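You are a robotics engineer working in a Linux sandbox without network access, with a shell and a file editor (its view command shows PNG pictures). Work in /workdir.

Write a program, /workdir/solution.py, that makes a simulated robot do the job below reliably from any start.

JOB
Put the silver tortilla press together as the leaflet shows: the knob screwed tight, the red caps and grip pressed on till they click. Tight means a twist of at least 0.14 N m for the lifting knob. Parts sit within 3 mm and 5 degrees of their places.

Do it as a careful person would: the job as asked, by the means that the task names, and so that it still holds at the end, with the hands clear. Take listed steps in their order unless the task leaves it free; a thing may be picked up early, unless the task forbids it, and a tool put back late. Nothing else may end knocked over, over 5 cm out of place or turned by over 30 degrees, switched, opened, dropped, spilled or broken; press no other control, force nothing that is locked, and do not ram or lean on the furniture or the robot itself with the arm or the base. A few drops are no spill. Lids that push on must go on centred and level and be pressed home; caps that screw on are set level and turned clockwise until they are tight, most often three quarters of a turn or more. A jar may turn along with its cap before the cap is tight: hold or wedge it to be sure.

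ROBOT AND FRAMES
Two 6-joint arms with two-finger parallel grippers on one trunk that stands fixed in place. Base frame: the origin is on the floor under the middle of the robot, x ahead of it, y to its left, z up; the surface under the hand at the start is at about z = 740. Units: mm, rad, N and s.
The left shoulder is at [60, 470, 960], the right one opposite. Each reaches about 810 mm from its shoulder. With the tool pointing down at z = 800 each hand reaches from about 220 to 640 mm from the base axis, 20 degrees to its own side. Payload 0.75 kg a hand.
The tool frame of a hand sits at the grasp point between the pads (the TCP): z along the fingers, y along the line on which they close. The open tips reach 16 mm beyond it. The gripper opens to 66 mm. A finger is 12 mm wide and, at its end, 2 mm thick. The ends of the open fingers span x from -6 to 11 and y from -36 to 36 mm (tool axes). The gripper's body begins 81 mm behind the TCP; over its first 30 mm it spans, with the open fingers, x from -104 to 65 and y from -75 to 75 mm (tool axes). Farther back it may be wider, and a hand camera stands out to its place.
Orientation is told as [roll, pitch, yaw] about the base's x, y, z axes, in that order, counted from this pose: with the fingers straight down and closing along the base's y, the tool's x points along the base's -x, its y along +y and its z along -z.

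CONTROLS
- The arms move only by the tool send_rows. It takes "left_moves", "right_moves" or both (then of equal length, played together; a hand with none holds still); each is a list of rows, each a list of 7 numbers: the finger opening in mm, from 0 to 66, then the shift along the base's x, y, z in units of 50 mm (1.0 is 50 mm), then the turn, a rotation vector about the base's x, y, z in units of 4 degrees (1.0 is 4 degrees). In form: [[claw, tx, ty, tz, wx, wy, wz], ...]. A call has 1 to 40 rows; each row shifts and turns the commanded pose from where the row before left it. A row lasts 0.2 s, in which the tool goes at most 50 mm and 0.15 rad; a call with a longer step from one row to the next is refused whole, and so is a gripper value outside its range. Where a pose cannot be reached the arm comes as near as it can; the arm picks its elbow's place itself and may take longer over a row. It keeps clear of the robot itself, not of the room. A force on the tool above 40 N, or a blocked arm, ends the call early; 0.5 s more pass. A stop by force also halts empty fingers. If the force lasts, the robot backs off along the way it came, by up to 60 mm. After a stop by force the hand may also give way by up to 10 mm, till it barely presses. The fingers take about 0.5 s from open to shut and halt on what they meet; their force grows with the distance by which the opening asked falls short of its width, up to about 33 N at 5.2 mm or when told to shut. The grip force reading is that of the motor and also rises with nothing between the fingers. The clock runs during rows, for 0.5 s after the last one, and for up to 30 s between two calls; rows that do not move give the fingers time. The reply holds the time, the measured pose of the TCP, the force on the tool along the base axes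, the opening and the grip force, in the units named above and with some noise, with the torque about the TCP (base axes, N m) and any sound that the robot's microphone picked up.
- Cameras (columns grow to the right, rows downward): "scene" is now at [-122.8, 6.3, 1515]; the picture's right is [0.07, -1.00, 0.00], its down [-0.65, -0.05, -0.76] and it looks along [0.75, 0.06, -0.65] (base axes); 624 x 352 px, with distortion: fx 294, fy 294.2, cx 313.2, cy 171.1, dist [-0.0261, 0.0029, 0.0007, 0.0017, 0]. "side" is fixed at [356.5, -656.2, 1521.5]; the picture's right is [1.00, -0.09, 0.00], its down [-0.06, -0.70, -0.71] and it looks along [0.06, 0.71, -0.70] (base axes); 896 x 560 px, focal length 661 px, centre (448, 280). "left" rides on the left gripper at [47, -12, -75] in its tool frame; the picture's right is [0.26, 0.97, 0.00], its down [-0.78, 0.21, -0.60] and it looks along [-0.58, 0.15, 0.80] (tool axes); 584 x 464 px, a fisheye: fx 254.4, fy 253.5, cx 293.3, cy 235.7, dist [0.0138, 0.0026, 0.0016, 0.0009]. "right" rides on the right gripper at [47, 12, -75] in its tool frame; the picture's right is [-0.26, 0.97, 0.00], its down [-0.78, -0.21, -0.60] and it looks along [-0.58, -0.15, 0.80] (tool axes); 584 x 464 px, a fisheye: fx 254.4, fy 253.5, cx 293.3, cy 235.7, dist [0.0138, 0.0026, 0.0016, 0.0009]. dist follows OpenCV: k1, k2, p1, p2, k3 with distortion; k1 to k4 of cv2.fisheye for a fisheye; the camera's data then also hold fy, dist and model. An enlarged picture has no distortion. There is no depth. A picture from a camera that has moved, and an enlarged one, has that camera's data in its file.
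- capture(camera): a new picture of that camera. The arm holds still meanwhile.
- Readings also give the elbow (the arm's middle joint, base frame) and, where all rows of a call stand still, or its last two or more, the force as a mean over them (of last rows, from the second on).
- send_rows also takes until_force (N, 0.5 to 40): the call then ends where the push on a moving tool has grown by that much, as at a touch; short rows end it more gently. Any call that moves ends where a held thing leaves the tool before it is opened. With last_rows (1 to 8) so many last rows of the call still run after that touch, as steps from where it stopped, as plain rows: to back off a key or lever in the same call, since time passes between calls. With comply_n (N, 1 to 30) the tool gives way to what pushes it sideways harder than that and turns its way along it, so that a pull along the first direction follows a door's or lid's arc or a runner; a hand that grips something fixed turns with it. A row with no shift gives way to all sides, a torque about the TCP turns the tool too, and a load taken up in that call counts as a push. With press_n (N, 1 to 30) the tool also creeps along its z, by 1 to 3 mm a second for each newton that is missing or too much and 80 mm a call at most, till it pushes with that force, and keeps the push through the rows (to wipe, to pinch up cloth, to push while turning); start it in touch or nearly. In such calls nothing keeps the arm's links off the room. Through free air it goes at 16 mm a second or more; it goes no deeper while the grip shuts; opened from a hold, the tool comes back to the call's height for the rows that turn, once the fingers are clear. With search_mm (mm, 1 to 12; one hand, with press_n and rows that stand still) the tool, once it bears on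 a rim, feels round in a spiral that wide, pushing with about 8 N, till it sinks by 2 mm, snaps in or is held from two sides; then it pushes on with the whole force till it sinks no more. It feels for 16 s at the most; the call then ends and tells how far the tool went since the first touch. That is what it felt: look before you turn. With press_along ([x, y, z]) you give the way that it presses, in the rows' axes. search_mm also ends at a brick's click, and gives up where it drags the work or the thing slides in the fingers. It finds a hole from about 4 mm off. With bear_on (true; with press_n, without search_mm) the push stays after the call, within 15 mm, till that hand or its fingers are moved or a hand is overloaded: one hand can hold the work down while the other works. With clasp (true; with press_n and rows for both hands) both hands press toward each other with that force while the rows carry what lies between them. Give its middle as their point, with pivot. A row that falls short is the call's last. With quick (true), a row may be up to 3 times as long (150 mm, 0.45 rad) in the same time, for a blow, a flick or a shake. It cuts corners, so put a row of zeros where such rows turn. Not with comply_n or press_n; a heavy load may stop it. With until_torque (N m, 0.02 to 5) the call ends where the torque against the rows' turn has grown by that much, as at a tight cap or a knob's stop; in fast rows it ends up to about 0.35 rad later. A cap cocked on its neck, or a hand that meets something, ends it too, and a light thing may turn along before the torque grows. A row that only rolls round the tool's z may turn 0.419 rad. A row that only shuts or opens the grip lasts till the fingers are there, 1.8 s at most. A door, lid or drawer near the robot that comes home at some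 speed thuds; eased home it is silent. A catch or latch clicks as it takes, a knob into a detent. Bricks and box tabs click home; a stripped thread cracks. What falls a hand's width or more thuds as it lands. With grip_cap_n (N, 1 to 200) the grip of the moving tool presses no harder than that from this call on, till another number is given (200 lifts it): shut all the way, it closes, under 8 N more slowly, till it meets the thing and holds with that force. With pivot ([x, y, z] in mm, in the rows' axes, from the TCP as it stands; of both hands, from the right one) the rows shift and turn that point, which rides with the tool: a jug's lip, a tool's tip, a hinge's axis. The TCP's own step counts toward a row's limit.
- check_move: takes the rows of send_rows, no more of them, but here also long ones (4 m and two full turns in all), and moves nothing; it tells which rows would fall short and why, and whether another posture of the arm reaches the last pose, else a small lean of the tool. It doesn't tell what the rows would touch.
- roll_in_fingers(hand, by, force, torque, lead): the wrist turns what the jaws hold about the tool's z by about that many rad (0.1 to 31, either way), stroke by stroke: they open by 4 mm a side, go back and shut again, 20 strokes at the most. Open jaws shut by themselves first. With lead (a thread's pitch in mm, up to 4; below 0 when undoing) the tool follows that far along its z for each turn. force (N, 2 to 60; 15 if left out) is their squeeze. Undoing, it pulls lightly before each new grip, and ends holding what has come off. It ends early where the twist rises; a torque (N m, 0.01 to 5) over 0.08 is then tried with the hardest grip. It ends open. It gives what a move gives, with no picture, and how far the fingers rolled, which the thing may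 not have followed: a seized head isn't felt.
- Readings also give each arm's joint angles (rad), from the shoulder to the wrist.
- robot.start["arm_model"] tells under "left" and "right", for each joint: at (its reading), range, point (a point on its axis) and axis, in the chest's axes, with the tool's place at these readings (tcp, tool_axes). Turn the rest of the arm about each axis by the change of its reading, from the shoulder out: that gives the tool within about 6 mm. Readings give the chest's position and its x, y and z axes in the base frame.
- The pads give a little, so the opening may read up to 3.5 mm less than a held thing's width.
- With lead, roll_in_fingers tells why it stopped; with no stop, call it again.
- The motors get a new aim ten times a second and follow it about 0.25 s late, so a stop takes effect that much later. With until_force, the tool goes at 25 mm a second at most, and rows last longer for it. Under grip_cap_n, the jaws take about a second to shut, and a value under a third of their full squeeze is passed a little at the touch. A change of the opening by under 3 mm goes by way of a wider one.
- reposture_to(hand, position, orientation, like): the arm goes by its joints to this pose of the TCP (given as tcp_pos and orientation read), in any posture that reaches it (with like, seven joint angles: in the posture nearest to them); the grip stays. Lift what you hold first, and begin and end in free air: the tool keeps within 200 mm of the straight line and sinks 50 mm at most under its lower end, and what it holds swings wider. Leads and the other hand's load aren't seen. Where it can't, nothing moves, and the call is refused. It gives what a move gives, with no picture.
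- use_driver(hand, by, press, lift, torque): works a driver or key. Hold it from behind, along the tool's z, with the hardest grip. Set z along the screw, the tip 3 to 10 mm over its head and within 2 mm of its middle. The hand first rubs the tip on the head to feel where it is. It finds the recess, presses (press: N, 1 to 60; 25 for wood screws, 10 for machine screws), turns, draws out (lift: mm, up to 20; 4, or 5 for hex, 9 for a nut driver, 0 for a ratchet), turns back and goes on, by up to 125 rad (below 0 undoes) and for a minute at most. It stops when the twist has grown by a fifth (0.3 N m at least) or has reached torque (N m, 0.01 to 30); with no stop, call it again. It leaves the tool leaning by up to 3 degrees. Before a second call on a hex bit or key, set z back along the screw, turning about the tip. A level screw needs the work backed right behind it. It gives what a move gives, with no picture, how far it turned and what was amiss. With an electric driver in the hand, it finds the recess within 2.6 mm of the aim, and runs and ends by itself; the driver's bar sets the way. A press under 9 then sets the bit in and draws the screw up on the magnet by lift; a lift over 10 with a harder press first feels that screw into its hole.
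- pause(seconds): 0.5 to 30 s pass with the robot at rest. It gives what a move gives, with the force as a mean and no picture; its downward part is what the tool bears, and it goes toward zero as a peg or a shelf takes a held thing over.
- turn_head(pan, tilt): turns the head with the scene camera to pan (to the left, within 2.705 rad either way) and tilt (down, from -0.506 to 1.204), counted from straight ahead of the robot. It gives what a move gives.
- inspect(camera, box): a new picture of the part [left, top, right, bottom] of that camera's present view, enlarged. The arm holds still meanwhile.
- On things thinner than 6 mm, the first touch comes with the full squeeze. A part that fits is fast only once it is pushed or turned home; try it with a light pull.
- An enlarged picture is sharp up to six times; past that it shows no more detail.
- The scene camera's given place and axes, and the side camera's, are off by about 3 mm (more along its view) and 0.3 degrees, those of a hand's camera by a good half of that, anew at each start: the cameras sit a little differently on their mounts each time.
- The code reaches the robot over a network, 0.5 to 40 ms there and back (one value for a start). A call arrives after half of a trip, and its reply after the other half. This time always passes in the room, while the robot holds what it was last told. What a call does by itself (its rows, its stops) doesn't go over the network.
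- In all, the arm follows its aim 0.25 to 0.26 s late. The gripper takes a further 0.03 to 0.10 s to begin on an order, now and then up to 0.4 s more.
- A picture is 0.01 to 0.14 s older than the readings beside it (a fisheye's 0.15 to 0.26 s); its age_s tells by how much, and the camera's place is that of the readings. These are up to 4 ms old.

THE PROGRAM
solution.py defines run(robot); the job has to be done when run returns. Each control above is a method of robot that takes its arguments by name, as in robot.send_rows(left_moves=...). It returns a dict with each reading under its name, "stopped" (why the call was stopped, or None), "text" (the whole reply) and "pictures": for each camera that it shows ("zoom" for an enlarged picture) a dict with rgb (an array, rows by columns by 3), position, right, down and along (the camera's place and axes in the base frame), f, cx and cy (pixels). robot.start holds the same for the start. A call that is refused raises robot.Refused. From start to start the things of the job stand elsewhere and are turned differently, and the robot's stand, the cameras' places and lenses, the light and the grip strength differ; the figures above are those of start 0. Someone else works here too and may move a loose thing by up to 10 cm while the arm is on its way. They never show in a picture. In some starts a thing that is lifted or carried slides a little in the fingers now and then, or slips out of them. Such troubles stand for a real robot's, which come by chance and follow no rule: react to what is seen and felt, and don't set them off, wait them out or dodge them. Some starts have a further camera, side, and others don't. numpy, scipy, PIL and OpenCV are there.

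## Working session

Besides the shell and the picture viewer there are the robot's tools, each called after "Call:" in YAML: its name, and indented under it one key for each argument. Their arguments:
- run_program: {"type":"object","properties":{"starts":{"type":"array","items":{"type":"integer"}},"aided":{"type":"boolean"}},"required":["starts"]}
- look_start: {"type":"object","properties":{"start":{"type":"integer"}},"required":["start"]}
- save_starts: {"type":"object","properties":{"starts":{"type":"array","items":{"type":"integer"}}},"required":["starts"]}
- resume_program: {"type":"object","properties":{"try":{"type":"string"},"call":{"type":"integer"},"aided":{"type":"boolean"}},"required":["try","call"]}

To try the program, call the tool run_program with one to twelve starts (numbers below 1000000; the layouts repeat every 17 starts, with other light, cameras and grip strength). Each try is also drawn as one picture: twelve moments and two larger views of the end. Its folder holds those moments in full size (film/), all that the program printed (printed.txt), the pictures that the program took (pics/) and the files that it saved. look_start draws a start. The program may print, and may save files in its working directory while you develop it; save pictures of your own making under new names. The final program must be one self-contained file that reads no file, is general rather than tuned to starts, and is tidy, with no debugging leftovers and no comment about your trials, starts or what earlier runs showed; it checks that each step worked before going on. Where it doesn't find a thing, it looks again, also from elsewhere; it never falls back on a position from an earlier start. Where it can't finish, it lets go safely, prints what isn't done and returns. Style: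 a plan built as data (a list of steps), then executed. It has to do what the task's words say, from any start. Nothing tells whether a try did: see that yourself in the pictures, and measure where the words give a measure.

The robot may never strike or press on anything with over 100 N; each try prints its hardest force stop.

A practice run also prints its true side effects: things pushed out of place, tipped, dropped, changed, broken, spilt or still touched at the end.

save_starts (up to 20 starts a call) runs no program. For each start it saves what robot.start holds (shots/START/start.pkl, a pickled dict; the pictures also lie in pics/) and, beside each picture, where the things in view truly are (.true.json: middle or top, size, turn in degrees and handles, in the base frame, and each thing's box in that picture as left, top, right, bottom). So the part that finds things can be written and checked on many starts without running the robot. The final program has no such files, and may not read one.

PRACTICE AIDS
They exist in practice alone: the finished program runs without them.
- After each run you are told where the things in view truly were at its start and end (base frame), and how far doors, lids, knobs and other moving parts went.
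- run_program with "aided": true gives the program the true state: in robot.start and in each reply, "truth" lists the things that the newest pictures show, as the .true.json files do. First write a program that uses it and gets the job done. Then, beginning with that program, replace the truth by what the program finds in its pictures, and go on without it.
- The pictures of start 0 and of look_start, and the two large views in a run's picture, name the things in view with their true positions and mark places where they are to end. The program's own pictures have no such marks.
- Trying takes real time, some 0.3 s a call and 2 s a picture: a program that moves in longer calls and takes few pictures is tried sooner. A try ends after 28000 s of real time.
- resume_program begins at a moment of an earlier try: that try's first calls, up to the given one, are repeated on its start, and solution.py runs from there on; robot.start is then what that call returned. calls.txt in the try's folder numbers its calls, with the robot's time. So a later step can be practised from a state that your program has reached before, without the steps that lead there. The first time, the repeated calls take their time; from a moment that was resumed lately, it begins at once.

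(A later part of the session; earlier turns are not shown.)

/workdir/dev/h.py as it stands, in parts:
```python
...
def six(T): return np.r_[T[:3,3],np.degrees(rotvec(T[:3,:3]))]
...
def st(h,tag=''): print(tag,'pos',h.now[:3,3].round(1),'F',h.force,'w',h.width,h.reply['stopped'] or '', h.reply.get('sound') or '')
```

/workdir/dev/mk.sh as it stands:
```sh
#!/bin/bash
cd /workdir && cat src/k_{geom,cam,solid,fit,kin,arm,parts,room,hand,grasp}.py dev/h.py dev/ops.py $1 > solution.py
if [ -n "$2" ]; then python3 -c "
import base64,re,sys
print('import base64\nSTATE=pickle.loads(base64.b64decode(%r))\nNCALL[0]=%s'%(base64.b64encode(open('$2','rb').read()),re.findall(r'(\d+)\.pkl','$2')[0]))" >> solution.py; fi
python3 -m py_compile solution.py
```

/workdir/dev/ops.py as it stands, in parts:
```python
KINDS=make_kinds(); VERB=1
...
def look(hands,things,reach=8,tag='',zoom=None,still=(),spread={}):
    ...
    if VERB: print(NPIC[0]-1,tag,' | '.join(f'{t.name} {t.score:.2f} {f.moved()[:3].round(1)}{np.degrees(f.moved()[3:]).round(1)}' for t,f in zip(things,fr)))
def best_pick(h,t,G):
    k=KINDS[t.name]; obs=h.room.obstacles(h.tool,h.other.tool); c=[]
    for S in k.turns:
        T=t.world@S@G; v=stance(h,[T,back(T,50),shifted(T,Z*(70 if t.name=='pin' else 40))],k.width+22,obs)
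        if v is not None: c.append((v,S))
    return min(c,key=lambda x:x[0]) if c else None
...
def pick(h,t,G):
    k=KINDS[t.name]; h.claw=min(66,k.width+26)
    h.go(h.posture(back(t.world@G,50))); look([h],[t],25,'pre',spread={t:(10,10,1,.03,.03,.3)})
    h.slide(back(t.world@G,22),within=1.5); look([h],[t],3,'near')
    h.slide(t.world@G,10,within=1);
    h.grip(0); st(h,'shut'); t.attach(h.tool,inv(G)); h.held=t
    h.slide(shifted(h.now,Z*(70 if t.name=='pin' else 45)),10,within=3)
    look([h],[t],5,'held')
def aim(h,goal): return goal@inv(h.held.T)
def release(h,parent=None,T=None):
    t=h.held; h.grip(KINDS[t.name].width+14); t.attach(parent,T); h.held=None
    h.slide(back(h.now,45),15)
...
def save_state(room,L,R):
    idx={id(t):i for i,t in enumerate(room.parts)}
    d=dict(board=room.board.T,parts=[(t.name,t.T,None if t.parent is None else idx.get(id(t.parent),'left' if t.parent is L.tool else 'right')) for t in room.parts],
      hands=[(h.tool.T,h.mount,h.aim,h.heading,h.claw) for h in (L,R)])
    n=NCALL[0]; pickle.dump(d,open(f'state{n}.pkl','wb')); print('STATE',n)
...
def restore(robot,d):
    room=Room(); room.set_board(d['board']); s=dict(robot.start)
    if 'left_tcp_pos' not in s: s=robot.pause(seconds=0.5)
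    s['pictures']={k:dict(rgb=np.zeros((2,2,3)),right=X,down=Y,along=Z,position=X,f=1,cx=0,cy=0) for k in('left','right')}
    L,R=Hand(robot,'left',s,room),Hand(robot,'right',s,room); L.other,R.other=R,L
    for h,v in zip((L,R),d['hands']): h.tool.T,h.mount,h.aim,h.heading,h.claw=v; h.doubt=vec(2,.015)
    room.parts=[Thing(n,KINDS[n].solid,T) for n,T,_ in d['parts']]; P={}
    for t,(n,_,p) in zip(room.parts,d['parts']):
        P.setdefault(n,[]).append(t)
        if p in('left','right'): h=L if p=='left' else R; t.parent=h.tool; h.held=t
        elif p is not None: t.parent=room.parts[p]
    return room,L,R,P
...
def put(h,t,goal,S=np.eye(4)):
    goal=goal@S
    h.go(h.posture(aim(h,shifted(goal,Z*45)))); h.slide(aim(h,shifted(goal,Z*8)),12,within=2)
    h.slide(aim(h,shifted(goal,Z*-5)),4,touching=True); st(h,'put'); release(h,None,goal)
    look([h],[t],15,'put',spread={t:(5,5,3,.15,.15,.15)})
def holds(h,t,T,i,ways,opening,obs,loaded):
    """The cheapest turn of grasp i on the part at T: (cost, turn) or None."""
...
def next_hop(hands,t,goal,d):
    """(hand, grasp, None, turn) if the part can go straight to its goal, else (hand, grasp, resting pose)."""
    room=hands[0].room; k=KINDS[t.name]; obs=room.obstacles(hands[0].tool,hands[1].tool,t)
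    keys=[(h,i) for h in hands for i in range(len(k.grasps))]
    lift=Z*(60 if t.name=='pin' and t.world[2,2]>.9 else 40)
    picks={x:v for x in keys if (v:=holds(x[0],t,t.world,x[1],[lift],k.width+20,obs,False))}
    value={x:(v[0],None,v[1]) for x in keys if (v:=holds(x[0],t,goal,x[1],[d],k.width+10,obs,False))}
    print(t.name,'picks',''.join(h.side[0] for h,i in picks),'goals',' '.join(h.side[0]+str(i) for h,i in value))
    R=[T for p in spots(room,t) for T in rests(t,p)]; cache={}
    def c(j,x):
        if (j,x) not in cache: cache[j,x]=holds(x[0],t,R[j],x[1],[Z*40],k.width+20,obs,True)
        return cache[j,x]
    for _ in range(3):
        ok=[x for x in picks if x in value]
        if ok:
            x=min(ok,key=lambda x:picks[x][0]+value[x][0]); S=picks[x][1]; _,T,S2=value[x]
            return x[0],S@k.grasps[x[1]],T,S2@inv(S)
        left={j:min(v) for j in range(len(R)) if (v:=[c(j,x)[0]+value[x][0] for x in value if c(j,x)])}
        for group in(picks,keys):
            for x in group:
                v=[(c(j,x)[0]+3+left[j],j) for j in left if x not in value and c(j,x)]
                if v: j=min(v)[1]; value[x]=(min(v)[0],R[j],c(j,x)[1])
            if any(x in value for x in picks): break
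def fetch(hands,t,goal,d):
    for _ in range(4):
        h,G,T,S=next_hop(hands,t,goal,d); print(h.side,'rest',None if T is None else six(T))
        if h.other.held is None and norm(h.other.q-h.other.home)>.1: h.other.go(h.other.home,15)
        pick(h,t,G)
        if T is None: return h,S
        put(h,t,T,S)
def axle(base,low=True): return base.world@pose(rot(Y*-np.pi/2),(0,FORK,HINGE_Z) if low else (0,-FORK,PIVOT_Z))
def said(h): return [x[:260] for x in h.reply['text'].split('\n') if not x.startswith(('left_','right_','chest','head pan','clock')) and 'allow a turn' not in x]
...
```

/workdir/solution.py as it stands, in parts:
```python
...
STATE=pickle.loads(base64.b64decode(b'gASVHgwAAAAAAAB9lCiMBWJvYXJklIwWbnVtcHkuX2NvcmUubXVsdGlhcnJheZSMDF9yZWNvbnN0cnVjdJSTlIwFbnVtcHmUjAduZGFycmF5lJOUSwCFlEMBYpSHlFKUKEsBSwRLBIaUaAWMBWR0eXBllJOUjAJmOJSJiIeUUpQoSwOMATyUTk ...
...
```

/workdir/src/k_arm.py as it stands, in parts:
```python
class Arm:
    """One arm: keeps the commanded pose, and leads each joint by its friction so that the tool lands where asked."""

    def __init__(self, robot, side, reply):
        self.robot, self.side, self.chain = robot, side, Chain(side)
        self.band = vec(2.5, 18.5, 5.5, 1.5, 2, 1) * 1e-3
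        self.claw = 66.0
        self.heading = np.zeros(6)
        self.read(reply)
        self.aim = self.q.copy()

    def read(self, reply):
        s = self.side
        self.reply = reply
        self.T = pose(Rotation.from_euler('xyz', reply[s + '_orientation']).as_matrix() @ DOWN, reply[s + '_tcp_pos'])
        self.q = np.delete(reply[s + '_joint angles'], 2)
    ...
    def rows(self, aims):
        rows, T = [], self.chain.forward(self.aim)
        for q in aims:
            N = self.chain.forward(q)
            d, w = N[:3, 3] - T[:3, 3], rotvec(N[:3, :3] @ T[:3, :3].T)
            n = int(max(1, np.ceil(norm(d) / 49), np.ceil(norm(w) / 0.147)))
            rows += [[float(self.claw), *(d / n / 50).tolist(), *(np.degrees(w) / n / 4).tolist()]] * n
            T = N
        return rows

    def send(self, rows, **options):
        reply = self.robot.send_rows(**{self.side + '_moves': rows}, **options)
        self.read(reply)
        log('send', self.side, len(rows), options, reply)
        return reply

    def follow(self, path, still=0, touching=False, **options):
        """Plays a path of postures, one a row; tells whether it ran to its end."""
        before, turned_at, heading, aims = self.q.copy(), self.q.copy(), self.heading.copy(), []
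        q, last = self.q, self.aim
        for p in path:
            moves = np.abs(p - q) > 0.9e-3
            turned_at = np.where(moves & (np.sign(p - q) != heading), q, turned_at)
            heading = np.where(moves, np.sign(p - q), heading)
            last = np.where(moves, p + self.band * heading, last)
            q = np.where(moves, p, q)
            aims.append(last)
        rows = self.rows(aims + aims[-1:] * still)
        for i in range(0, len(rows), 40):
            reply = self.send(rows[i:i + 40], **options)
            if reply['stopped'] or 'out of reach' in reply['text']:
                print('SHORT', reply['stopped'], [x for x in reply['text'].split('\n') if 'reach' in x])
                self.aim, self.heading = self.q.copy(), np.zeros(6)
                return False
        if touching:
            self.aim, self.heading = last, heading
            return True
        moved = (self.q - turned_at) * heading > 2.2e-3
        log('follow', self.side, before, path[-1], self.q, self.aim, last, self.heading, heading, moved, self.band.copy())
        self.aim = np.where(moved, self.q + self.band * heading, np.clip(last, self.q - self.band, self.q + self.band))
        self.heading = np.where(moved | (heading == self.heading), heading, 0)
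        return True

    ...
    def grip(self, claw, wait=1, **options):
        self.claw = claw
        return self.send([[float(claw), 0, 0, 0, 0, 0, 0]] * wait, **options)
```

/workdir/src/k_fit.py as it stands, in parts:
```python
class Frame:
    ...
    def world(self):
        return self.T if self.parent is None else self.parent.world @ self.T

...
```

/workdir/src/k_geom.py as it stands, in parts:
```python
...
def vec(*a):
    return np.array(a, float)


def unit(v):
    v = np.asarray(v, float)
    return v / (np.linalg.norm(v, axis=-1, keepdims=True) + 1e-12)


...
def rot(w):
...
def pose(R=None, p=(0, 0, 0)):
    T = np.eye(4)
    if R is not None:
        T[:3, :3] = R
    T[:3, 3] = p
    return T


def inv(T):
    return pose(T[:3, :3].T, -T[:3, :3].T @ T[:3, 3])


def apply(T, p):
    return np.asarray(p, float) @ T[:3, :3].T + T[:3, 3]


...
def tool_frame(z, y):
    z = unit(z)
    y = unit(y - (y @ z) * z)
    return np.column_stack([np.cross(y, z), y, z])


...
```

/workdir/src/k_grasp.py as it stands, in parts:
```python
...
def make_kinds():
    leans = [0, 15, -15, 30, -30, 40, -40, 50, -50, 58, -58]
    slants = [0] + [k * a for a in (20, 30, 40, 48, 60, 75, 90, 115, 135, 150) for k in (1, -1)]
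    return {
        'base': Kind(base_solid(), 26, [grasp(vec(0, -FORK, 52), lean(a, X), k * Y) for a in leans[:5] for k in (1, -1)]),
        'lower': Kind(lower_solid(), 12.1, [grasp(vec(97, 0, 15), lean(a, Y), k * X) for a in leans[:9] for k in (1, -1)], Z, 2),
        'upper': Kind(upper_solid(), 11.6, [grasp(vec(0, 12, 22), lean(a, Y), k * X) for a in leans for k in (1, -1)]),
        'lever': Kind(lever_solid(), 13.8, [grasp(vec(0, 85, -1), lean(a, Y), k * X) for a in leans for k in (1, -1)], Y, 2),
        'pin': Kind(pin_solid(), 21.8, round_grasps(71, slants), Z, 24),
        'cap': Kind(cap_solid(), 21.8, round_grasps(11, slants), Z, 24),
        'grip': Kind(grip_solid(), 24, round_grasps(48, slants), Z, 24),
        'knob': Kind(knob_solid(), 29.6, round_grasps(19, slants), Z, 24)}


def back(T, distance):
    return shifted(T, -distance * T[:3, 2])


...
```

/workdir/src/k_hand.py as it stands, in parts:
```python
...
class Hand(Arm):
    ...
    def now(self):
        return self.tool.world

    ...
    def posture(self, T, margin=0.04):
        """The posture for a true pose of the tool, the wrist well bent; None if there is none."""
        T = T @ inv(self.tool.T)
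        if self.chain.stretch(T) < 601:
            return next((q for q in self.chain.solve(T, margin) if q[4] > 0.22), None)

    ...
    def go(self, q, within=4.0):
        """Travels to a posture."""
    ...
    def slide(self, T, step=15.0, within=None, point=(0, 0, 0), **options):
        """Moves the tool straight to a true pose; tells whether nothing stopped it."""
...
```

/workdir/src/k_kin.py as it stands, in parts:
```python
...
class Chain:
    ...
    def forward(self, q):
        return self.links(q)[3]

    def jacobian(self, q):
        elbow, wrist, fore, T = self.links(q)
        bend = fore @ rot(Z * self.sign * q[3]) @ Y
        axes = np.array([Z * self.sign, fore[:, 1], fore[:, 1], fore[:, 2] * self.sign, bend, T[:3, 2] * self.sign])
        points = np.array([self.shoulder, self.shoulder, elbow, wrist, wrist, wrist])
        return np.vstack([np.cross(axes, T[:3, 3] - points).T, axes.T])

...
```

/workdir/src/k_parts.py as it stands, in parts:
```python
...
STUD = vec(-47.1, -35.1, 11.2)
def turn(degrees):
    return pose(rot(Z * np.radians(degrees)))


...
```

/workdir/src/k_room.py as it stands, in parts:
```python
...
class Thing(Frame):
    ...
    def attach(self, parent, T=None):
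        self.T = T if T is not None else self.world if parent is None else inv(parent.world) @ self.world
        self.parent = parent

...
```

```bash
cd /workdir
python3 - <<'E'
s=open('src/k_arm.py').read()
s=s.replace('''class Arm:
    """One arm: keeps the commanded pose, and leads each joint by its friction so that the tool lands where asked."""
''','''STIFFNESS = vec(150, 140, 200, 45, 100, 11) * 1e3


class Arm:
    """One arm: keeps the commanded pose, and leads each joint by its friction and by the force that it is to exert."""
''')
s=s.replace('''        self.heading = np.zeros(6)
        self.read(reply)
        self.aim = self.q.copy()
''','''        self.read(reply)
        self.rest()

    def rest(self):
        """After a stop the robot aims at where the arm is."""
        self.aim, self.heading, self.lead, self.exert = self.q.copy(), np.zeros(6), np.zeros(6), np.zeros(3)
''')
s=s.replace('''        rows, T = [], self.chain.forward(self.aim)
        for q in aims:
            N = self.chain.forward(q)
''','''        rows, T = [], self.chain.forward(self.aim + self.lead)
        for q in aims:
            self.lead = self.exert @ self.chain.jacobian(q)[:3] / STIFFNESS
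            N = self.chain.forward(q + self.lead)
''')
s=s.replace("                self.aim, self.heading = self.q.copy(), np.zeros(6)\n","                self.rest()\n")
open('src/k_arm.py','w').write(s)
E
cat >> dev/ops.py <<'E'
def squeeze(A,B,a,f):
    """A pushes along -a, B along +a."""
    A.exert,B.exert=-a*f,a*f; rows={h.side+'_moves':h.rows([h.aim]*2) for h in (A,B)}; n=max(map(len,rows.values()))
    rows={k:v+v[-1:]*(n-len(v)) for k,v in rows.items()}
    r=A.robot.send_rows(**rows); A.read(r); B.read(r); return r
E
cat > dev/e21.py <<'E'
def main(robot):
    room,L,R,P=restore(robot,STATE); base=P['base'][0]; pin=P['pin'][0]; up=P['upper'][0]; h=R; t=R.held
    goal=lambda d: axle(base)@pose(rot(X*np.pi),(0,0,-24.5-d)); S=np.eye(4)
    e=lambda: six(inv(goal(0)@S)@t.world).round(1)
    h.slide(aim(h,goal(14)@S),5,within=0.8,point=t.T[:3,3])
    h.slide(aim(h,goal(1)@S),2,touching=True); print(e(),h.force,said(h))
    a=goal(0)[:3,2]; l0=L.now[:3,3]
    for f in range(3,31,3):
        r=squeeze(R,L,a,f); print(f,e()[:3],'L',(L.now[:3,3]-l0).round(1),'F',round(L.force@a,1),round(R.force@a,1),r['stopped'] or '',said(h))
        if r['stopped'] or 'snap' in r['text']: print({k:v for k,v in r.items() if 'snap' in str(v) and k!='text'}); break
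    squeeze(R,L,a,0)
    L.grip(36); release(R,base); L.slide(back(L.now,45)); look([L,R],[t,base],4,'in',still=P['lower']+[up]); print('   ',e())
    t.attach(base,inv(base.world)@goal(0)); L.go(L.home); R.go(R.home)
    save_state(room,L,R)
    t=P['knob'][0]; KINDS['knob'].only=[0]
    goal=lambda d: up.world@pose(None,STUD+Z*d)
    h,S=fetch([L,R],t,goal(0),Z*25)
    e=lambda: six(inv(goal(0)@S)@t.world).round(1)
    h.go(h.posture(aim(h,goal(30)@S))); look([h],[t,base],20,'over',still=P['lower']+[up]); print(e())
    h.slide(aim(h,goal(17)@S),5,within=0.8,point=t.T[:3,3]); look([h],[t,base],3,'near',still=P['lower']+[up]); print(e(),six(S))
    save_state(room,L,R)
E
python3 - <<'E'
s=open('dev/ops.py').read()
s=s.replace("for x in keys if (v:=holds(x[0],t,goal,x[1],[d]","for x in keys if x[1] in getattr(k,'only',range(99)) and (v:=holds(x[0],t,goal,x[1],[d]")
s=s.replace("h.tool.T,h.mount,h.aim,h.heading,h.claw=v;","h.tool.T,h.mount,h.aim,h.heading,h.claw=v; h.aim=h.aim.copy();")
s=s.replace("st(h,'shut'); ","").replace(" st(h,'put');","")
s=s.replace("        pick(h,t,G)\n        if T is None","        if h.held is None: h.tool.T=pose(h.tool.T[:3,:3],h.tool.T[:3,3]*0.3)\n        pick(h,t,G)\n        if T is None")
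open('dev/ops.py','w').write(s)
E
dev/mk.sh dev/e21.py runs/026_start0/state296.pkl
```

```text
(no output)
```

Call:
resume_program:
  try: "026_start0"
  call: 296

```text
start 0: the program crashed; ended at 347 s after 20 calls; force stops 0; side effects: none; picture: runs/028_start0/film.png
truly, at the start (base frame, mm): press base middle [558.0, 137.0, 798.0], turned -74.0 degrees; lower press plate middle [668.0, 466.0, 766.0], turned -115.0 degrees; upper press plate middle [588.0, -105.0, 772.0], turned -90.0 degrees; press lever middle [497.0, 376.0, 770.0], turned -180.0 degrees; pivot pin middle [447.0, -240.0, 792.0], turned -90.0 degrees; pivot pin middle [507.0, -240.0, 792.0], turned -90.0 degrees; pin cap middle [356.0, -176.0, 749.0], turned 55.0 degrees; pin cap middle [457.0, -153.0, 761.0], turned -89.0 degrees; lever grip middle [430.0, 387.0, 791.0], turned -92.0 degrees; lifting knob middle [679.0, -291.0, 753.0], turned 86.0 degrees; red salsa jar middle [452.0, -385.0, 776.0], turned -100.0 degrees; green salsa jar middle [472.0, -475.0, 776.0], turned -98.0 degrees; blue parts board middle [572.0, 110.0, 768.0], turned -90.0 degrees
truly, at the end (base frame, mm): press base middle [343.0, 31.0, 793.0], turned -91.0 degrees; lower press plate middle [344.0, 31.0, 786.0], turned 89.0 degrees; upper press plate middle [363.0, 31.0, 800.0], turned -91.0 degrees; press lever middle [496.0, 375.0, 770.0], turned 180.0 degrees; pivot pin middle [453.0, 33.0, 800.0], turned -1.0 degrees; pivot pin middle [504.0, -241.0, 792.0], turned -90.0 degrees; pin cap middle [453.0, -5.0, 800.0], turned 179.0 degrees; pin cap middle [287.0, -303.0, 749.0], turned 119.0 degrees; lever grip middle [429.0, 387.0, 791.0], turned -93.0 degrees; lifting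 knob middle [679.0, -291.0, 753.0], turned 86.0 degrees; red salsa jar middle [452.0, -385.0, 776.0], turned -100.0 degrees; green salsa jar middle [472.0, -475.0, 776.0], turned -98.0 degrees; brown carton left wall middle [297.0, -665.0, 748.0], turned to 2.0 degrees (shut 90.0, open 0.0); brown carton left bottom flap middle [212.0, -665.0, 748.0], turned to 0.0 degrees (shut 90.0, open 0.0); masa flour box middle [492.0, -580.0, 777.0], turned -7.0 degrees; brown carton left top flap middle [382.0, -665.0, 748.0], turned to 0.0 degrees (shut 90.0, open 0.0)
truly, parts that move: brown carton left wall turns from 90 (shut) to 0 (open) degrees: 2 at the start, 2 to 2 on the way, 2 at the end; brown carton left bottom flap turns from 90 (shut) to 0 (open) degrees: 0 at the start, 0 to 0 on the way, 0 at the end; brown carton left top flap turns from 90 (shut) to 0 (open) degrees: 0 at the start, 0 to 0 on the way, 0 at the end
[-0.9 -0.   3.2  0.  -0.2  0.1] [-4.  -4.1  1.8] []
3 [-0.5  0.2  0.4] L [-0.2 -0.2 -0.2] F -2.8 4.3  []
6 [ 0.4  0.1 -0.8] L [-0.3 -0.3 -0.3] F -8.5 4.3  []
9 [ 0.6  0.2 -1.7] L [-0.3 -0.5 -0.2] F -10.1 7.1  []
12 [ 1.  -0.1 -2.3] L [-0.3 -0.7 -0.1] F -16.4 13.3  []
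15 [ 1.  -0.4 -2.6] L [-0.4 -1.2 -0. ] F -21.8 16.1  ['heard: snap']
{'heard': 'snap'}
1 in 7/5/5/6/9/6/6/5 cap 0.85 [0.2 0.5 0.6][-0.  0. -0.] | base 0.56 [0.  0.2 0. ][ 0.1 -0.  -0. ]
    [-0.4  0.  -0.1  0.1 -0.1  0.3]
STATE 316
knob picks  goals l0 r0
Traceback (most recent call last):
  File "solution.py", line 1173, in run
    try: main(Counted(robot))
         ~~~~^^^^^^^^^^^^^^^^
  File "solution.py", line 1307, in main
    h,S=fetch([L,R],t,goal(0),Z*25)
        ~~~~~^^^^^^^^^^^^^^^^^^^^^^
  File "solution.py", line 1271, in fetch
    h,G,T,S=next_hop(hands,t,goal,d); print(h.side,'rest',None if T is None else six(T))
    ^^^^^^^
TypeError: cannot unpack non-iterable NoneType object
```

```bash
cd /workdir && sed -i "s/round_grasps(19, slants)/round_grasps(22.5, slants)/" src/k_grasp.py && cat > dev/e22.py <<'E'
def main(robot):
    room,L,R,P=restore(robot,STATE); base=P['base'][0]; up=P['upper'][0]
    t=P['knob'][0]; KINDS['knob'].only=[0]
    goal=lambda d: up.world@pose(None,STUD+Z*d)
    h,S=fetch([L,R],t,goal(0),Z*25)
    e=lambda: six(inv(goal(0)@S)@t.world).round(1)
    h.go(h.posture(aim(h,goal(30)@S))); look([h],[t,base],20,'over',still=P['lower']+[up]); print(e())
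    h.slide(aim(h,goal(17)@S),5,within=0.8,point=t.T[:3,3]); look([h],[t,base],3,'near',still=P['lower']+[up]); print(e(),six(S))
    save_state(room,L,R)
    h.slide(aim(h,goal(14)@S),5,within=0.8,point=t.T[:3,3])
    for d in (9,5,1):
        h.slide(aim(h,goal(d)@S),2,touching=True); print(e(),h.force,said(h))
    look([h],[t,base],3,'on',still=P['lower']+[up]); print(e())
E
dev/mk.sh dev/e22.py runs/028_start0/state316.pkl
```

```text
(no output)
```

Call:
resume_program:
  try: "028_start0"
  call: 316

```text
start 0: the program ran to its end; ended at 415 s after 59 calls; force stops 0; side effects: tp knob is still touched; picture: runs/029_start0/film.png
truly, at the start (base frame, mm): press base middle [558.0, 137.0, 798.0], turned -74.0 degrees; lower press plate middle [668.0, 466.0, 766.0], turned -115.0 degrees; upper press plate middle [588.0, -105.0, 772.0], turned -90.0 degrees; press lever middle [497.0, 376.0, 770.0], turned -180.0 degrees; pivot pin middle [447.0, -240.0, 792.0], turned -90.0 degrees; pivot pin middle [507.0, -240.0, 792.0], turned -90.0 degrees; pin cap middle [356.0, -176.0, 749.0], turned 55.0 degrees; pin cap middle [457.0, -153.0, 761.0], turned -89.0 degrees; lever grip middle [430.0, 387.0, 791.0], turned -92.0 degrees; lifting knob middle [679.0, -291.0, 753.0], turned 86.0 degrees; red salsa jar middle [452.0, -385.0, 776.0], turned -100.0 degrees; green salsa jar middle [472.0, -475.0, 776.0], turned -98.0 degrees; blue parts board middle [572.0, 110.0, 768.0], turned -90.0 degrees
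truly, at the end (base frame, mm): press base middle [343.0, 31.0, 793.0], turned -91.0 degrees; lower press plate middle [344.0, 30.0, 786.0], turned 89.0 degrees; upper press plate middle [363.0, 31.0, 800.0], turned -91.0 degrees; press lever middle [496.0, 375.0, 770.0], turned 180.0 degrees; pivot pin middle [453.0, 33.0, 800.0], turned -1.0 degrees; pivot pin middle [504.0, -241.0, 792.0], turned -90.0 degrees; pin cap middle [452.0, -5.0, 800.0], turned 179.0 degrees; pin cap middle [287.0, -303.0, 749.0], turned 119.0 degrees; lever grip middle [429.0, 387.0, 791.0], turned -93.0 degrees; lifting knob middle [307.0, 79.0, 805.0], turned 161.0 degrees; blue parts board middle [570.0, 109.0, 768.0], turned -90.0 degrees; red salsa jar middle [452.0, -385.0, 776.0], turned -100.0 degrees; green salsa jar middle [472.0, -475.0, 776.0], turned -98.0 degrees; brown carton left wall middle [297.0, -665.0, 748.0], turned to 2.0 degrees (shut 90.0, open 0.0); brown carton left bottom flap middle [212.0, -665.0, 748.0], turned to 0.0 degrees (shut 90.0, open 0.0); masa flour box middle [492.0, -580.0, 777.0], turned -7.0 degrees
truly, parts that move: brown carton left wall turns from 90 (shut) to 0 (open) degrees: 2 at the start, 2 to 2 on the way, 2 at the end; brown carton left bottom flap turns from 90 (shut) to 0 (open) degrees: 0 at the start, 0 to 0 on the way, 0 at the end; brown carton left top flap turns from 90 (shut) to 0 (open) degrees: 0 at the start, 0 to 0 on the way, 0 at the end
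knob picks rrrrrrrrr goals l0 r0
right rest [270. 180. 740.   0.   0.   0.]
0 pre 5 knob 0.54 [3.7 4.6 0.2][-0.2 -0.5  7.3]
1 near 6 knob 0.60 [-2.2  1.  -0.1][-0.  -0.2  0. ]
2 held 8 knob 0.76 [-1.3 -0.2 -1. ][ 1.1 -2.3 -0.9]
3 put 8 knob 0.77 [ 0.4 -0.2 -1.4][ 1.  -2.6  0. ]
knob picks llllllllllrrr goals l0 r0
left rest None
4 pre 9 knob 0.87 [  0.3 -11.1  -0.1][-0.1  0.1 -1.5]
5 near 8 knob 0.79 [-0.3  0.1  0.2][-0. -0. -0.]
6 held 8 knob 0.76 [ 0.2  0.9 -1.4][1.3 2.3 0. ]
7 over 7/6/5/6 knob 0.75 [-0.1  0.4 -0.4][ 0.8 -0.  -0. ] | base 0.60 [0.9 0.1 0.1][-0.   0.1  0. ]
[ 4.8  1.7 25.4 -0.3 -0.7 -0.7]
8 near 7/6/5/6 knob 0.74 [0.1 0.  0.3][ 0.6 -0.  -0. ] | base 0.55 [-0.  -0.1 -0. ][-0.   0.  -0.1]
[ 0.5  0.3 17.   0.6 -0.4  0.3] [   0.    0.    0.   -0.   -0. -105.]
STATE 368
[ 0.1  0.8 10.   0.1  0.1 -0.1] [ 1.  -0.9  2.3] []
[-0.2  0.   5.5  0.1  0.1 -0.1] [ 0.2 -0.4  6.1] []
[-0.3  0.2  5.3  0.2  0.2 -0.1] [-3.4  2.6 16.6] []
9 on 7/6/5/6 knob 0.69 [ 0.4 -0.1 -0.1][ 0.5 -0.1 -0. ] | base 0.57 [ 0.1 -0.2 -0. ][-0.1  0.1  0. ]
[0.1 0.  5.6 0.5 0.1 0. ]
```

```bash
cd /workdir && cat > dev/e23.py <<'E'
def main(robot):
    room,L,R,P=restore(robot,STATE); base=P['base'][0]; up=P['upper'][0]
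    t=P['knob'][0]; h=L; S=turn(-105)
    goal=lambda d: up.world@pose(None,STUD+Z*d)
    e=lambda: six(inv(goal(0)@S)@t.world).round(1)
    h.slide(aim(h,goal(14)@S),5,within=0.8,point=t.T[:3,3])
    h.slide(aim(h,goal(3.5)@S),2,touching=True); print(e(),h.force,said(h),h.q)
    for k in range(4):
        r=robot.roll_in_fingers(hand='left',by=6.3,force=15,torque=0.2,lead=1.25); h.read(r); print(e(),h.force,h.width,r['clock'],r['stopped'],[x for x in r['text'].split('\n') if not x.startswith(('left_','right_','chest','head pan','clock')) and 'allow a turn' not in x],h.q)
        look([h],[t,base],6,'on',still=P['lower']+[up],spread={t:(5,5,8,.02,.02,.02)}); print(e())
    print([k for k in r if not k.startswith(('left','right'))])
E
dev/mk.sh dev/e23.py runs/029_start0/state368.pkl
```

```text
(no output)
```

Call:
resume_program:
  try: "029_start0"
  call: 368

```text
start 0: the program ran to its end; ended at 467 s after 15 calls; force stops 0; side effects: tp knob is still touched; picture: runs/030_start0/film.png
truly, at the start (base frame, mm): press base middle [558.0, 137.0, 798.0], turned -74.0 degrees; lower press plate middle [668.0, 466.0, 766.0], turned -115.0 degrees; upper press plate middle [588.0, -105.0, 772.0], turned -90.0 degrees; press lever middle [497.0, 376.0, 770.0], turned -180.0 degrees; pivot pin middle [447.0, -240.0, 792.0], turned -90.0 degrees; pivot pin middle [507.0, -240.0, 792.0], turned -90.0 degrees; pin cap middle [356.0, -176.0, 749.0], turned 55.0 degrees; pin cap middle [457.0, -153.0, 761.0], turned -89.0 degrees; lever grip middle [430.0, 387.0, 791.0], turned -92.0 degrees; lifting knob middle [679.0, -291.0, 753.0], turned 86.0 degrees; red salsa jar middle [452.0, -385.0, 776.0], turned -100.0 degrees; green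 salsa jar middle [472.0, -475.0, 776.0], turned -98.0 degrees; blue parts board middle [572.0, 110.0, 768.0], turned -90.0 degrees
truly, at the end (base frame, mm): press base middle [343.0, 31.0, 793.0], turned -91.0 degrees; lower press plate middle [344.0, 30.0, 786.0], turned 89.0 degrees; upper press plate middle [364.0, 35.0, 800.0], turned -94.0 degrees; press lever middle [496.0, 375.0, 770.0], turned 180.0 degrees; pivot pin middle [454.0, 34.0, 801.0], turned 0.0 degrees; pivot pin middle [504.0, -241.0, 792.0], turned -90.0 degrees; pin cap middle [453.0, -5.0, 800.0], turned -180.0 degrees; pin cap middle [287.0, -303.0, 749.0], turned 119.0 degrees; lever grip middle [429.0, 387.0, 791.0], turned -93.0 degrees; lifting knob middle [311.0, 85.0, 805.0], turned -8.0 degrees; blue parts board middle [570.0, 109.0, 768.0], turned -90.0 degrees; red salsa jar middle [452.0, -385.0, 776.0], turned -100.0 degrees; green salsa jar middle [472.0, -475.0, 776.0], turned -98.0 degrees; brown carton left wall middle [297.0, -665.0, 748.0], turned to 2.0 degrees (shut 90.0, open 0.0); brown carton left bottom flap middle [212.0, -665.0, 748.0], turned to 0.0 degrees (shut 90.0, open 0.0); masa flour box middle [492.0, -580.0, 777.0], turned -7.0 degrees
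truly, parts that move: brown carton left wall turns from 90 (shut) to 0 (open) degrees: 2 at the start, 2 to 2 on the way, 2 at the end; brown carton left bottom flap turns from 90 (shut) to 0 (open) degrees: 0 at the start, 0 to 0 on the way, 0 at the end; brown carton left top flap turns from 90 (shut) to 0 (open) degrees: 0 at the start, 0 to 0 on the way, 0 at the end
[-0.4 -0.3  5.2 -0.1  0.3  0.1] [-1.1  0.4  8.9] [] [ 1.09  0.52  1.66 -0.2   0.86  0.17]
[ 0.3  6.2 18.1  0.3  0.2  7.7] [-0.4 -0.9  2.7] 0.0 456.4 the grip shut on nothing ['fingers rolled: 3.002', 'strokes: 3', 'stopped: the grip shut on nothing'] [ 1.1   0.51  1.63 -0.2   0.91  0.3 ]
0 on 1/4/4/4 knob 0.06 [-4.4 -1.5 -4. ][-0.   0.1  0. ] | base 0.35 [ 0.   2.8 -0.1][-0.1  0.1  2.1]
[-3.9 12.4 22.4  0.3  0.6  5.1]
[-4.1 12.4 22.4  0.3  0.6  5.1] [-0.7 -0.8  3.7] 0.0 459.7 the jaws are shut, and hold nothing ['fingers rolled: 0.0', 'strokes: 0', 'stopped: the jaws are shut, and hold nothing'] [ 1.1   0.51  1.63 -0.2   0.91  0.3 ]
1 on 0/4/4/4 knob 0.03 [ 0.7 -0.9  1. ][-0. -0.  0.] | base 0.36 [-0.   0.1 -0. ][-0.  0.  0.]
[-3.1 12.7 21.4  0.2  0.7  5.1]
[-3.1 12.7 21.4  0.2  0.7  5.1] [-1.5 -1.4  3.3] 0.0 463.0 the jaws are shut, and hold nothing ['fingers rolled: 0.0', 'strokes: 0', 'stopped: the jaws are shut, and hold nothing'] [ 1.1   0.51  1.63 -0.2   0.91  0.3 ]
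2 on 0/4/4/4 knob 0.04 [0.1 0.5 0.5][-0. -0. -0.] | base 0.36 [ 0.1 -0.   0. ][-0. -0. -0.]
[-3.3 12.2 21.   0.2  0.7  5.1]
[-3.3 12.2 21.   0.2  0.7  5.1] [-0.3 -0.4  3.8] 0.0 466.3 the jaws are shut, and hold nothing ['fingers rolled: 0.0', 'strokes: 0', 'stopped: the jaws are shut, and hold nothing'] [ 1.1   0.51  1.63 -0.2   0.91  0.3 ]
3 on 1/4/4/4 knob 0.05 [-0.8 -0.8 -0.2][-0. -0.  0.] | base 0.36 [-0. -0.  0.][ 0. -0. -0.]
[-3.4 13.3 21.1  0.2  0.7  5.1]
['stopped', 'text', 'clock', 'chest position', 'chest axes', 'head pan, tilt', 'fingers rolled', 'strokes', 'pictures']
```

```bash
cd /workdir && cat > dev/e24.py <<'E'
def main(robot):
    room,L,R,P=restore(robot,STATE); base=P['base'][0]; up=P['upper'][0]
    t=P['knob'][0]; h=L; S=turn(-105)
    goal=lambda d: up.world@pose(None,STUD+Z*d)
    e=lambda: six(inv(goal(0))@t.world).round(1)
    h.slide(aim(h,goal(14)@S),5,within=0.8,point=t.T[:3,3])
    h.slide(aim(h,goal(3.5)@S),2,touching=True); print(e(),h.force,said(h),h.q)
    sg=h.chain.sign
    def roll(to,**o):
        n=int(abs(to-h.aim[5])/0.14)+1; aims=[np.r_[h.aim[:5],v] for v in np.linspace(h.aim[5],to,n+1)[1:]]
        r=h.send(h.rows(aims),**o); h.aim=aims[-1]
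        if r['stopped']: h.rest()
        return r['stopped']
    h.grip(0,grip_cap_n=15)
    for k in range(6):
        while sg*h.aim[5]<2.59:
            s=roll(sg*min(2.6,sg*h.aim[5]+1.75),until_torque=0.15); print(k,round(h.q[5],2),e()[:3],'M',round(h.torque@h.now[:3,2],3),h.force,h.width,s or '',said(h))
            if s: break
        look([h],[t,up],4,'on',still=P['lower']+[base],spread={t:(2,2,3,.02,.02,.02),up:(3,.03)}); print(e())
        if s: break
        h.grip(40); roll(-2.6*sg); h.grip(0)
    for k in range(6):
        s=roll(h.aim[5]+sg*0.04); print(round(h.q[5],3),'M',round(h.torque@h.now[:3,2],3),said(h))
        if abs(h.torque@h.now[:3,2])>0.24: break
    release(h,up); look([h],[t,up],8,'on',still=P['lower']+[base],spread={t:(3,.03),up:(3,.03)}); print(six(t.T),six(up.T))
    h.grip(40,grip_cap_n=200); h.go(h.home); save_state(room,L,R)
E
dev/mk.sh dev/e24.py runs/029_start0/state368.pkl
```

```text
(no output)
```

Call:
resume_program:
  try: "029_start0"
  call: 368

```text
start 0: the program ran to its end; ended at 554 s after 64 calls; force stops 0; side effects: none; picture: runs/031_start0/film.png
truly, at the start (base frame, mm): press base middle [558.0, 137.0, 798.0], turned -74.0 degrees; lower press plate middle [668.0, 466.0, 766.0], turned -115.0 degrees; upper press plate middle [588.0, -105.0, 772.0], turned -90.0 degrees; press lever middle [497.0, 376.0, 770.0], turned -180.0 degrees; pivot pin middle [447.0, -240.0, 792.0], turned -90.0 degrees; pivot pin middle [507.0, -240.0, 792.0], turned -90.0 degrees; pin cap middle [356.0, -176.0, 749.0], turned 55.0 degrees; pin cap middle [457.0, -153.0, 761.0], turned -89.0 degrees; lever grip middle [430.0, 387.0, 791.0], turned -92.0 degrees; lifting knob middle [679.0, -291.0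, 753.0], turned 86.0 degrees; red salsa jar middle [452.0, -385.0, 776.0], turned -100.0 degrees; green salsa jar middle [472.0, -475.0, 776.0], turned -98.0 degrees; blue parts board middle [572.0, 110.0, 768.0], turned -90.0 degrees
truly, at the end (base frame, mm): press base middle [343.0, 30.0, 793.0], turned -91.0 degrees; lower press plate middle [344.0, 29.0, 786.0], turned 90.0 degrees; upper press plate middle [362.0, 33.0, 800.0], turned -92.0 degrees; press lever middle [496.0, 375.0, 770.0], turned 180.0 degrees; pivot pin middle [453.0, 33.0, 800.0], turned -2.0 degrees; pivot pin middle [504.0, -241.0, 792.0], turned -90.0 degrees; pin cap middle [452.0, -6.0, 800.0], turned 177.0 degrees; pin cap middle [287.0, -303.0, 749.0], turned 119.0 degrees; lever grip middle [430.0, 387.0, 791.0], turned -93.0 degrees; lifting knob middle [309.0, 82.0, 801.0], turned -41.0 degrees; red salsa jar middle [452.0, -385.0, 776.0], turned -100.0 degrees; green salsa jar middle [472.0, -475.0, 776.0], turned -98.0 degrees; brown carton left wall middle [297.0, -665.0, 748.0], turned to 2.0 degrees (shut 90.0, open 0.0); brown carton left bottom flap middle [212.0, -665.0, 748.0], turned to 0.0 degrees (shut 90.0, open 0.0); masa flour box middle [492.0, -580.0, 777.0], turned -7.0 degrees; brown carton left top flap middle [382.0, -665.0, 748.0], turned to 0.0 degrees (shut 90.0, open 0.0)
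truly, parts that move: brown carton left wall turns from 90 (shut) to 0 (open) degrees: 2 at the start, 2 to 2 on the way, 2 at the end; brown carton left bottom flap turns from 90 (shut) to 0 (open) degrees: 0 at the start, 0 to 0 on the way, 0 at the end; brown carton left top flap turns from 90 (shut) to 0 (open) degrees: 0 at the start, 0 to 0 on the way, 0 at the end
[  -0.6   -0.4    5.4   -0.    -0.  -105.1] [-1.7  0.3  5.6] [] [ 1.09  0.52  1.66 -0.19  0.87  0.15]
0 -1.62 [-0.4  5.3  4.3] M -0.04 [-7.9  7.9  6.7] 28.6  []
0 -2.61 [3.4 6.9 3.3] M -0.07 [-8.  10.   6.9] 28.6  []
0 on 6/7/3/6 knob 0.60 [ 1.  -0.6 -1.9][-0.3 -0.1 -0. ] | upper 0.68 [1.  2.1 2.6][ 0.8 -1.5  0.6]
[-1.3  0.8  4.6  6.1 -1.7 97.4]
1 0.88 [4.7 0.5 0.5] M -0.008 [ 1.3 -3.4  8.5] 28.8  []
1 -0.92 [ 1.3 -1.3 -0.3] M -0.036 [-1.6  0.6  0.7] 28.8  []
1 -2.62 [-3.4  1.8  0.3] M -0.059 [-4.3  7.1 -0.2] 28.8  []
1 on 5/7/4/7 knob 0.49 [-2.7 -0.  -4. ][-0.  -0.2  0. ] | upper 0.68 [-2.7 -2.3 -0.3][ 0.1  0.3 -1.2]
[-1.4  0.8  4.   5.8 -1.  98.9]
2 0.89 [4.8 2.8 3.1] M -0.047 [-1.5  2.3  6.4] 28.6  []
2 -0.91 [3.6 0.5 2.3] M -0.047 [-1.4  1.7 -0.1] 28.6  []
2 -2.61 [-0.5  2.9  3.9] M -0.084 [-2.   4.9  0.2] 28.6  []
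2 on 5/7/4/7 knob 0.46 [ 3.  -0.2 -6.3][ 0.6 -0.2 -0. ] | upper 0.71 [-0.9 -0.5 -0.2][-0.4  0.5 -0.4]
[ 2.   5.7  9.5  6.4 -1.4 99.4]
3 0.89 [ 4.9 -1.   7.4] M -0.045 [-2.   1.4  9.8] 28.6  []
3 -0.9 [0.7 1.2 7.2] M -0.028 [-0.4  3.5  0.9] 28.6  []
3 -2.6 [2.5 7.1 8.8] M -0.063 [-0.5  3.  -0.4] 28.6  []
3 on 4/7/4/7 knob 0.42 [-1.1  0.1 -0.9][-0.2 -0.7 -0. ] | upper 0.70 [ 0.3  0.  -0.7][-0.4 -0.  -0.2]
[ 2.2  5.8  9.   6.1 -1.  99.6]
4 0.89 [ 5.2 -0.9  8.4] M -0.028 [-2.7  2.1 10.6] 28.6  []
4 -0.9 [1.4 3.4 8.1] M -0.028 [-0.2  1.3 -0.1] 28.6  []
4 -2.6 [1.9 7.  9.5] M 0.001 [ 0.7  5.3 -0.3] 28.6  []
4 on 5/7/4/6 knob 0.45 [-1.6 -0.1  2.4][-0.3 -0.8 -0. ] | upper 0.70 [-0.5  0.  -0.2][ 0.  -0.3 -0.3]
[ 1.6  5.4  7.5  5.5 -0.  99.8]
5 0.9 [6.  0.1 7.5] M 0.002 [-3.   2.4 11.4] 28.3  []
5 -0.9 [4.2 1.3 6.7] M -0.002 [0.6 1.3 2.7] 28.3  []
5 -2.6 [1.9 5.5 8.9] M -0.042 [ 1.8  2.4 -0.1] 28.6  []
5 on 4/7/4/7 knob 0.44 [-0.7 -0.2  1.9][-0.1 -0.7 -0. ] | upper 0.71 [-0.2  0.   0.3][-0.2  0.1 -0.3]
[  1.6   5.    6.5   5.3   0.2 100.4]
2.595 M -0.097 []
2.553 M -0.048 []
2.513 M -0.039 []
2.475 M -0.041 []
2.433 M -0.049 []
2.395 M -0.04 []
6 on 8/6/6/6 knob 0.78 [-6.  -1.6 -5.8][-0.7 -1.  -0. ] | upper 0.63 [-0.1  0.  -1.1][-0.4  0.3  0.3]
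[-47.69 -32.68  12.16   6.55  -0.06  24.19] [-3.2  -0.11 31.91 -0.16  0.02 -1.91]
STATE 432
```

```bash
cd /workdir
cat > dev/e25.py <<'E'
def main(robot):
    room,L,R,P=restore(robot,STATE); base=P['base'][0]; up=P['upper'][0]
    t=P['knob'][0]; h=L; sg=h.chain.sign; t.T=pose(None,STUD+Z); h.tool.T=np.eye(4)
    def roll(to,step=0.14,**o):
        n=int(abs(to-h.aim[5])/step)+1; aims=[np.r_[h.aim[:5],v] for v in np.linspace(h.aim[5],to,n+1)[1:]]
        r=h.send(h.rows(aims),**o); h.aim=aims[-1]
        if r['stopped']: h.rest()
        return r['stopped']
    h.claw=46; G=KINDS['knob'].grasps[0]
    q=h.posture(back(t.world@G,15)); q[5]=0.54*sg; h.go(q); Ps=[]
    for r in (0.54,-2.6):
        roll(r*sg); look([h],[up],15,'c',still=P['lower']+[base,t],spread={up:(2,2,.3,.005,.005,.02)}); Ps.append(h.T@inv(h.now)@t.world); print(six(Ps[-1]),six(h.tool.T))
    p=np.mean([apply(T,Z*22.5) for T in Ps],0); a=unit(Ps[0][:3,2]+Ps[1][:3,2])
    T=pose(tool_frame(-a,h.T[:3,1]),p+a*11); h.tool.T=np.eye(4); h.slide(T,5,within=0.6,point=Z*11)
    h.grip(0,grip_cap_n=15)
    for k in range(3):
        while sg*h.aim[5]<2.59:
            s=roll(sg*min(2.6,sg*h.aim[5]+1.05),until_torque=0.12); print(k,round(h.q[5],2),(h.T[:3,3]-T[:3,3]).round(1),'M',round(h.torque@h.now[:3,2],3),h.force,h.width,s or '',said(h))
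            if s: break
        if s: break
        h.grip(40); roll(-2.6*sg); h.grip(0)
    for k in range(12):
        s=roll(h.aim[5]+sg*0.03); print(round(h.q[5],3),round(h.aim[5],3),'M',round(h.torque@h.now[:3,2],3),said(h))
        if abs(h.torque@h.now[:3,2])>0.24: break
    h.grip(44); h.slide(back(h.now,45)); look([h],[t,up],12,'on',still=P['lower']+[base],spread={t:(3,.03),up:(3,.03)}); print(six(t.T),six(up.T))
    h.grip(40,grip_cap_n=200); h.go(h.home); save_state(room,L,R)
E
dev/mk.sh dev/e25.py runs/031_start0/state432.pkl
```

```text
(no output)
```

Call:
resume_program:
  try: "031_start0"
  call: 432

```text
start 0: the program ran to its end; ended at 623 s after 43 calls; force stops 0; side effects: none; picture: runs/032_start0/film.png
truly, at the start (base frame, mm): press base middle [558.0, 137.0, 798.0], turned -74.0 degrees; lower press plate middle [668.0, 466.0, 766.0], turned -115.0 degrees; upper press plate middle [588.0, -105.0, 772.0], turned -90.0 degrees; press lever middle [497.0, 376.0, 770.0], turned -180.0 degrees; pivot pin middle [447.0, -240.0, 792.0], turned -90.0 degrees; pivot pin middle [507.0, -240.0, 792.0], turned -90.0 degrees; pin cap middle [356.0, -176.0, 749.0], turned 55.0 degrees; pin cap middle [457.0, -153.0, 761.0], turned -89.0 degrees; lever grip middle [430.0, 387.0, 791.0], turned -92.0 degrees; lifting knob middle [679.0, -291.0, 753.0], turned 86.0 degrees; red salsa jar middle [452.0, -385.0, 776.0], turned -100.0 degrees; green salsa jar middle [472.0, -475.0, 776.0], turned -98.0 degrees; blue parts board middle [572.0, 110.0, 768.0], turned -90.0 degrees
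truly, at the end (base frame, mm): press base middle [343.0, 30.0, 793.0], turned -91.0 degrees; lower press plate middle [344.0, 29.0, 786.0], turned 90.0 degrees; upper press plate middle [362.0, 33.0, 800.0], turned -92.0 degrees; press lever middle [496.0, 375.0, 770.0], turned 180.0 degrees; pivot pin middle [452.0, 33.0, 800.0], turned -3.0 degrees; pivot pin middle [504.0, -241.0, 792.0], turned -90.0 degrees; pin cap middle [452.0, -5.0, 800.0], turned 177.0 degrees; pin cap middle [287.0, -303.0, 749.0], turned 119.0 degrees; lever grip middle [430.0, 387.0, 791.0], turned -93.0 degrees; lifting knob middle [308.0, 82.0, 799.0], turned 172.0 degrees; red salsa jar middle [452.0, -385.0, 776.0], turned -100.0 degrees; green salsa jar middle [472.0, -475.0, 776.0], turned -98.0 degrees; brown carton left wall middle [297.0, -665.0, 748.0], turned to 2.0 degrees (shut 90.0, open 0.0); brown carton left bottom flap middle [212.0, -665.0, 748.0], turned to 0.0 degrees (shut 90.0, open 0.0); masa flour box middle [492.0, -580.0, 777.0], turned -7.0 degrees; brown carton left top flap middle [382.0, -665.0, 748.0], turned to 0.0 degrees (shut 90.0, open 0.0)
truly, parts that move: brown carton left wall turns from 90 (shut) to 0 (open) degrees: 2 at the start, 2 to 2 on the way, 2 at the end; brown carton left bottom flap turns from 90 (shut) to 0 (open) degrees: 0 at the start, 0 to 0 on the way, 0 at the end; brown carton left top flap turns from 90 (shut) to 0 (open) degrees: 0 at the start, 0 to 0 on the way, 0 at the end
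0 c 6/4/6/6 upper 0.57 [-0.6 -0.1 -0.2][-0.1 -0.  -0.7]
[309.36  73.32 787.9    5.04  -5.93 -91.52] [ 5.49 -1.88  3.13  1.7   0.77  0.99]
1 c 6/1/6/8 upper 0.59 [ 0.4 -0.4  0.1][-0.  -0.1  0.6]
[308.59  79.57 787.68   4.52  -5.93 -91.47] [ 2.07  1.23  3.26 -1.4  -0.99  0.48]
0 1.54 [0.1 1.5 1.7] M -0.012 [ 3.1  0.3 -1.6] 28.6  []
0 0.48 [ 0.3 -0.4  9.4] M -0.019 [ 1.4  1.  -3.7] 28.1  []
0 -0.54 [-0.3 -1.  12.2] M -0.056 [-2.   2.9 -4.4] 27.9  []
0 -1.56 [-1.6 -3.2 12. ] M -0.044 [-1.1 -1.1 -1.2] 27.9  []
0 -2.57 [-1.6 -2.4  6. ] M -0.019 [ 3.1 -4.5 -4. ] 27.7  []
1 1.52 [-0.5  1.   2.4] M 0.002 [ 2.4 -0.7 -1. ] 27.7  []
1 0.48 [0.3 0.8 8.9] M -0.078 [-1.4  3.1 -5.4] 27.7  []
1 -0.55 [-0.2 -0.5 12.3] M -0.035 [ 0.2  2.5 -3.1] 27.5  []
1 -1.12 [-0.9 -1.3 12.2] M 0.083 [-1.4  2.1 -4. ] 27.1 stopped in row 6 (left hand): the torque grew by the amount asked; the commanded pose is now the measured one ['stopped in row 6 (left hand): the torque grew by the amount asked; the commanded pose is now the measured one']
-1.126 -1.145 M -0.092 []
-1.161 -1.175 M -0.088 []
-1.19 -1.205 M -0.055 []
-1.229 -1.229 M -0.013 ['stopped in row 1 (left hand): the held thing left the tool; the commanded pose is now the measured one']
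-1.251 -1.259 M -0.007 []
-1.278 -1.289 M 0.002 []
-1.312 -1.319 M -0.054 []
-1.34 -1.349 M 0.016 []
-1.375 -1.379 M -0.009 []
-1.4 -1.409 M 0.017 []
-1.435 -1.439 M 0.045 []
-1.457 -1.469 M -0.021 []
2 on 8/7/3/6 knob 0.81 [0.2 1.2 0.2][-0.1 -0.1 -0. ] | upper 0.69 [-0.3 -0.2  1.7][0.4 0.5 0.3]
[-46.55 -33.49  12.37  -0.14  -0.09  -0.02] [-3.72 -0.78 33.47  0.2   0.36 -1.7 ]
STATE 475
```

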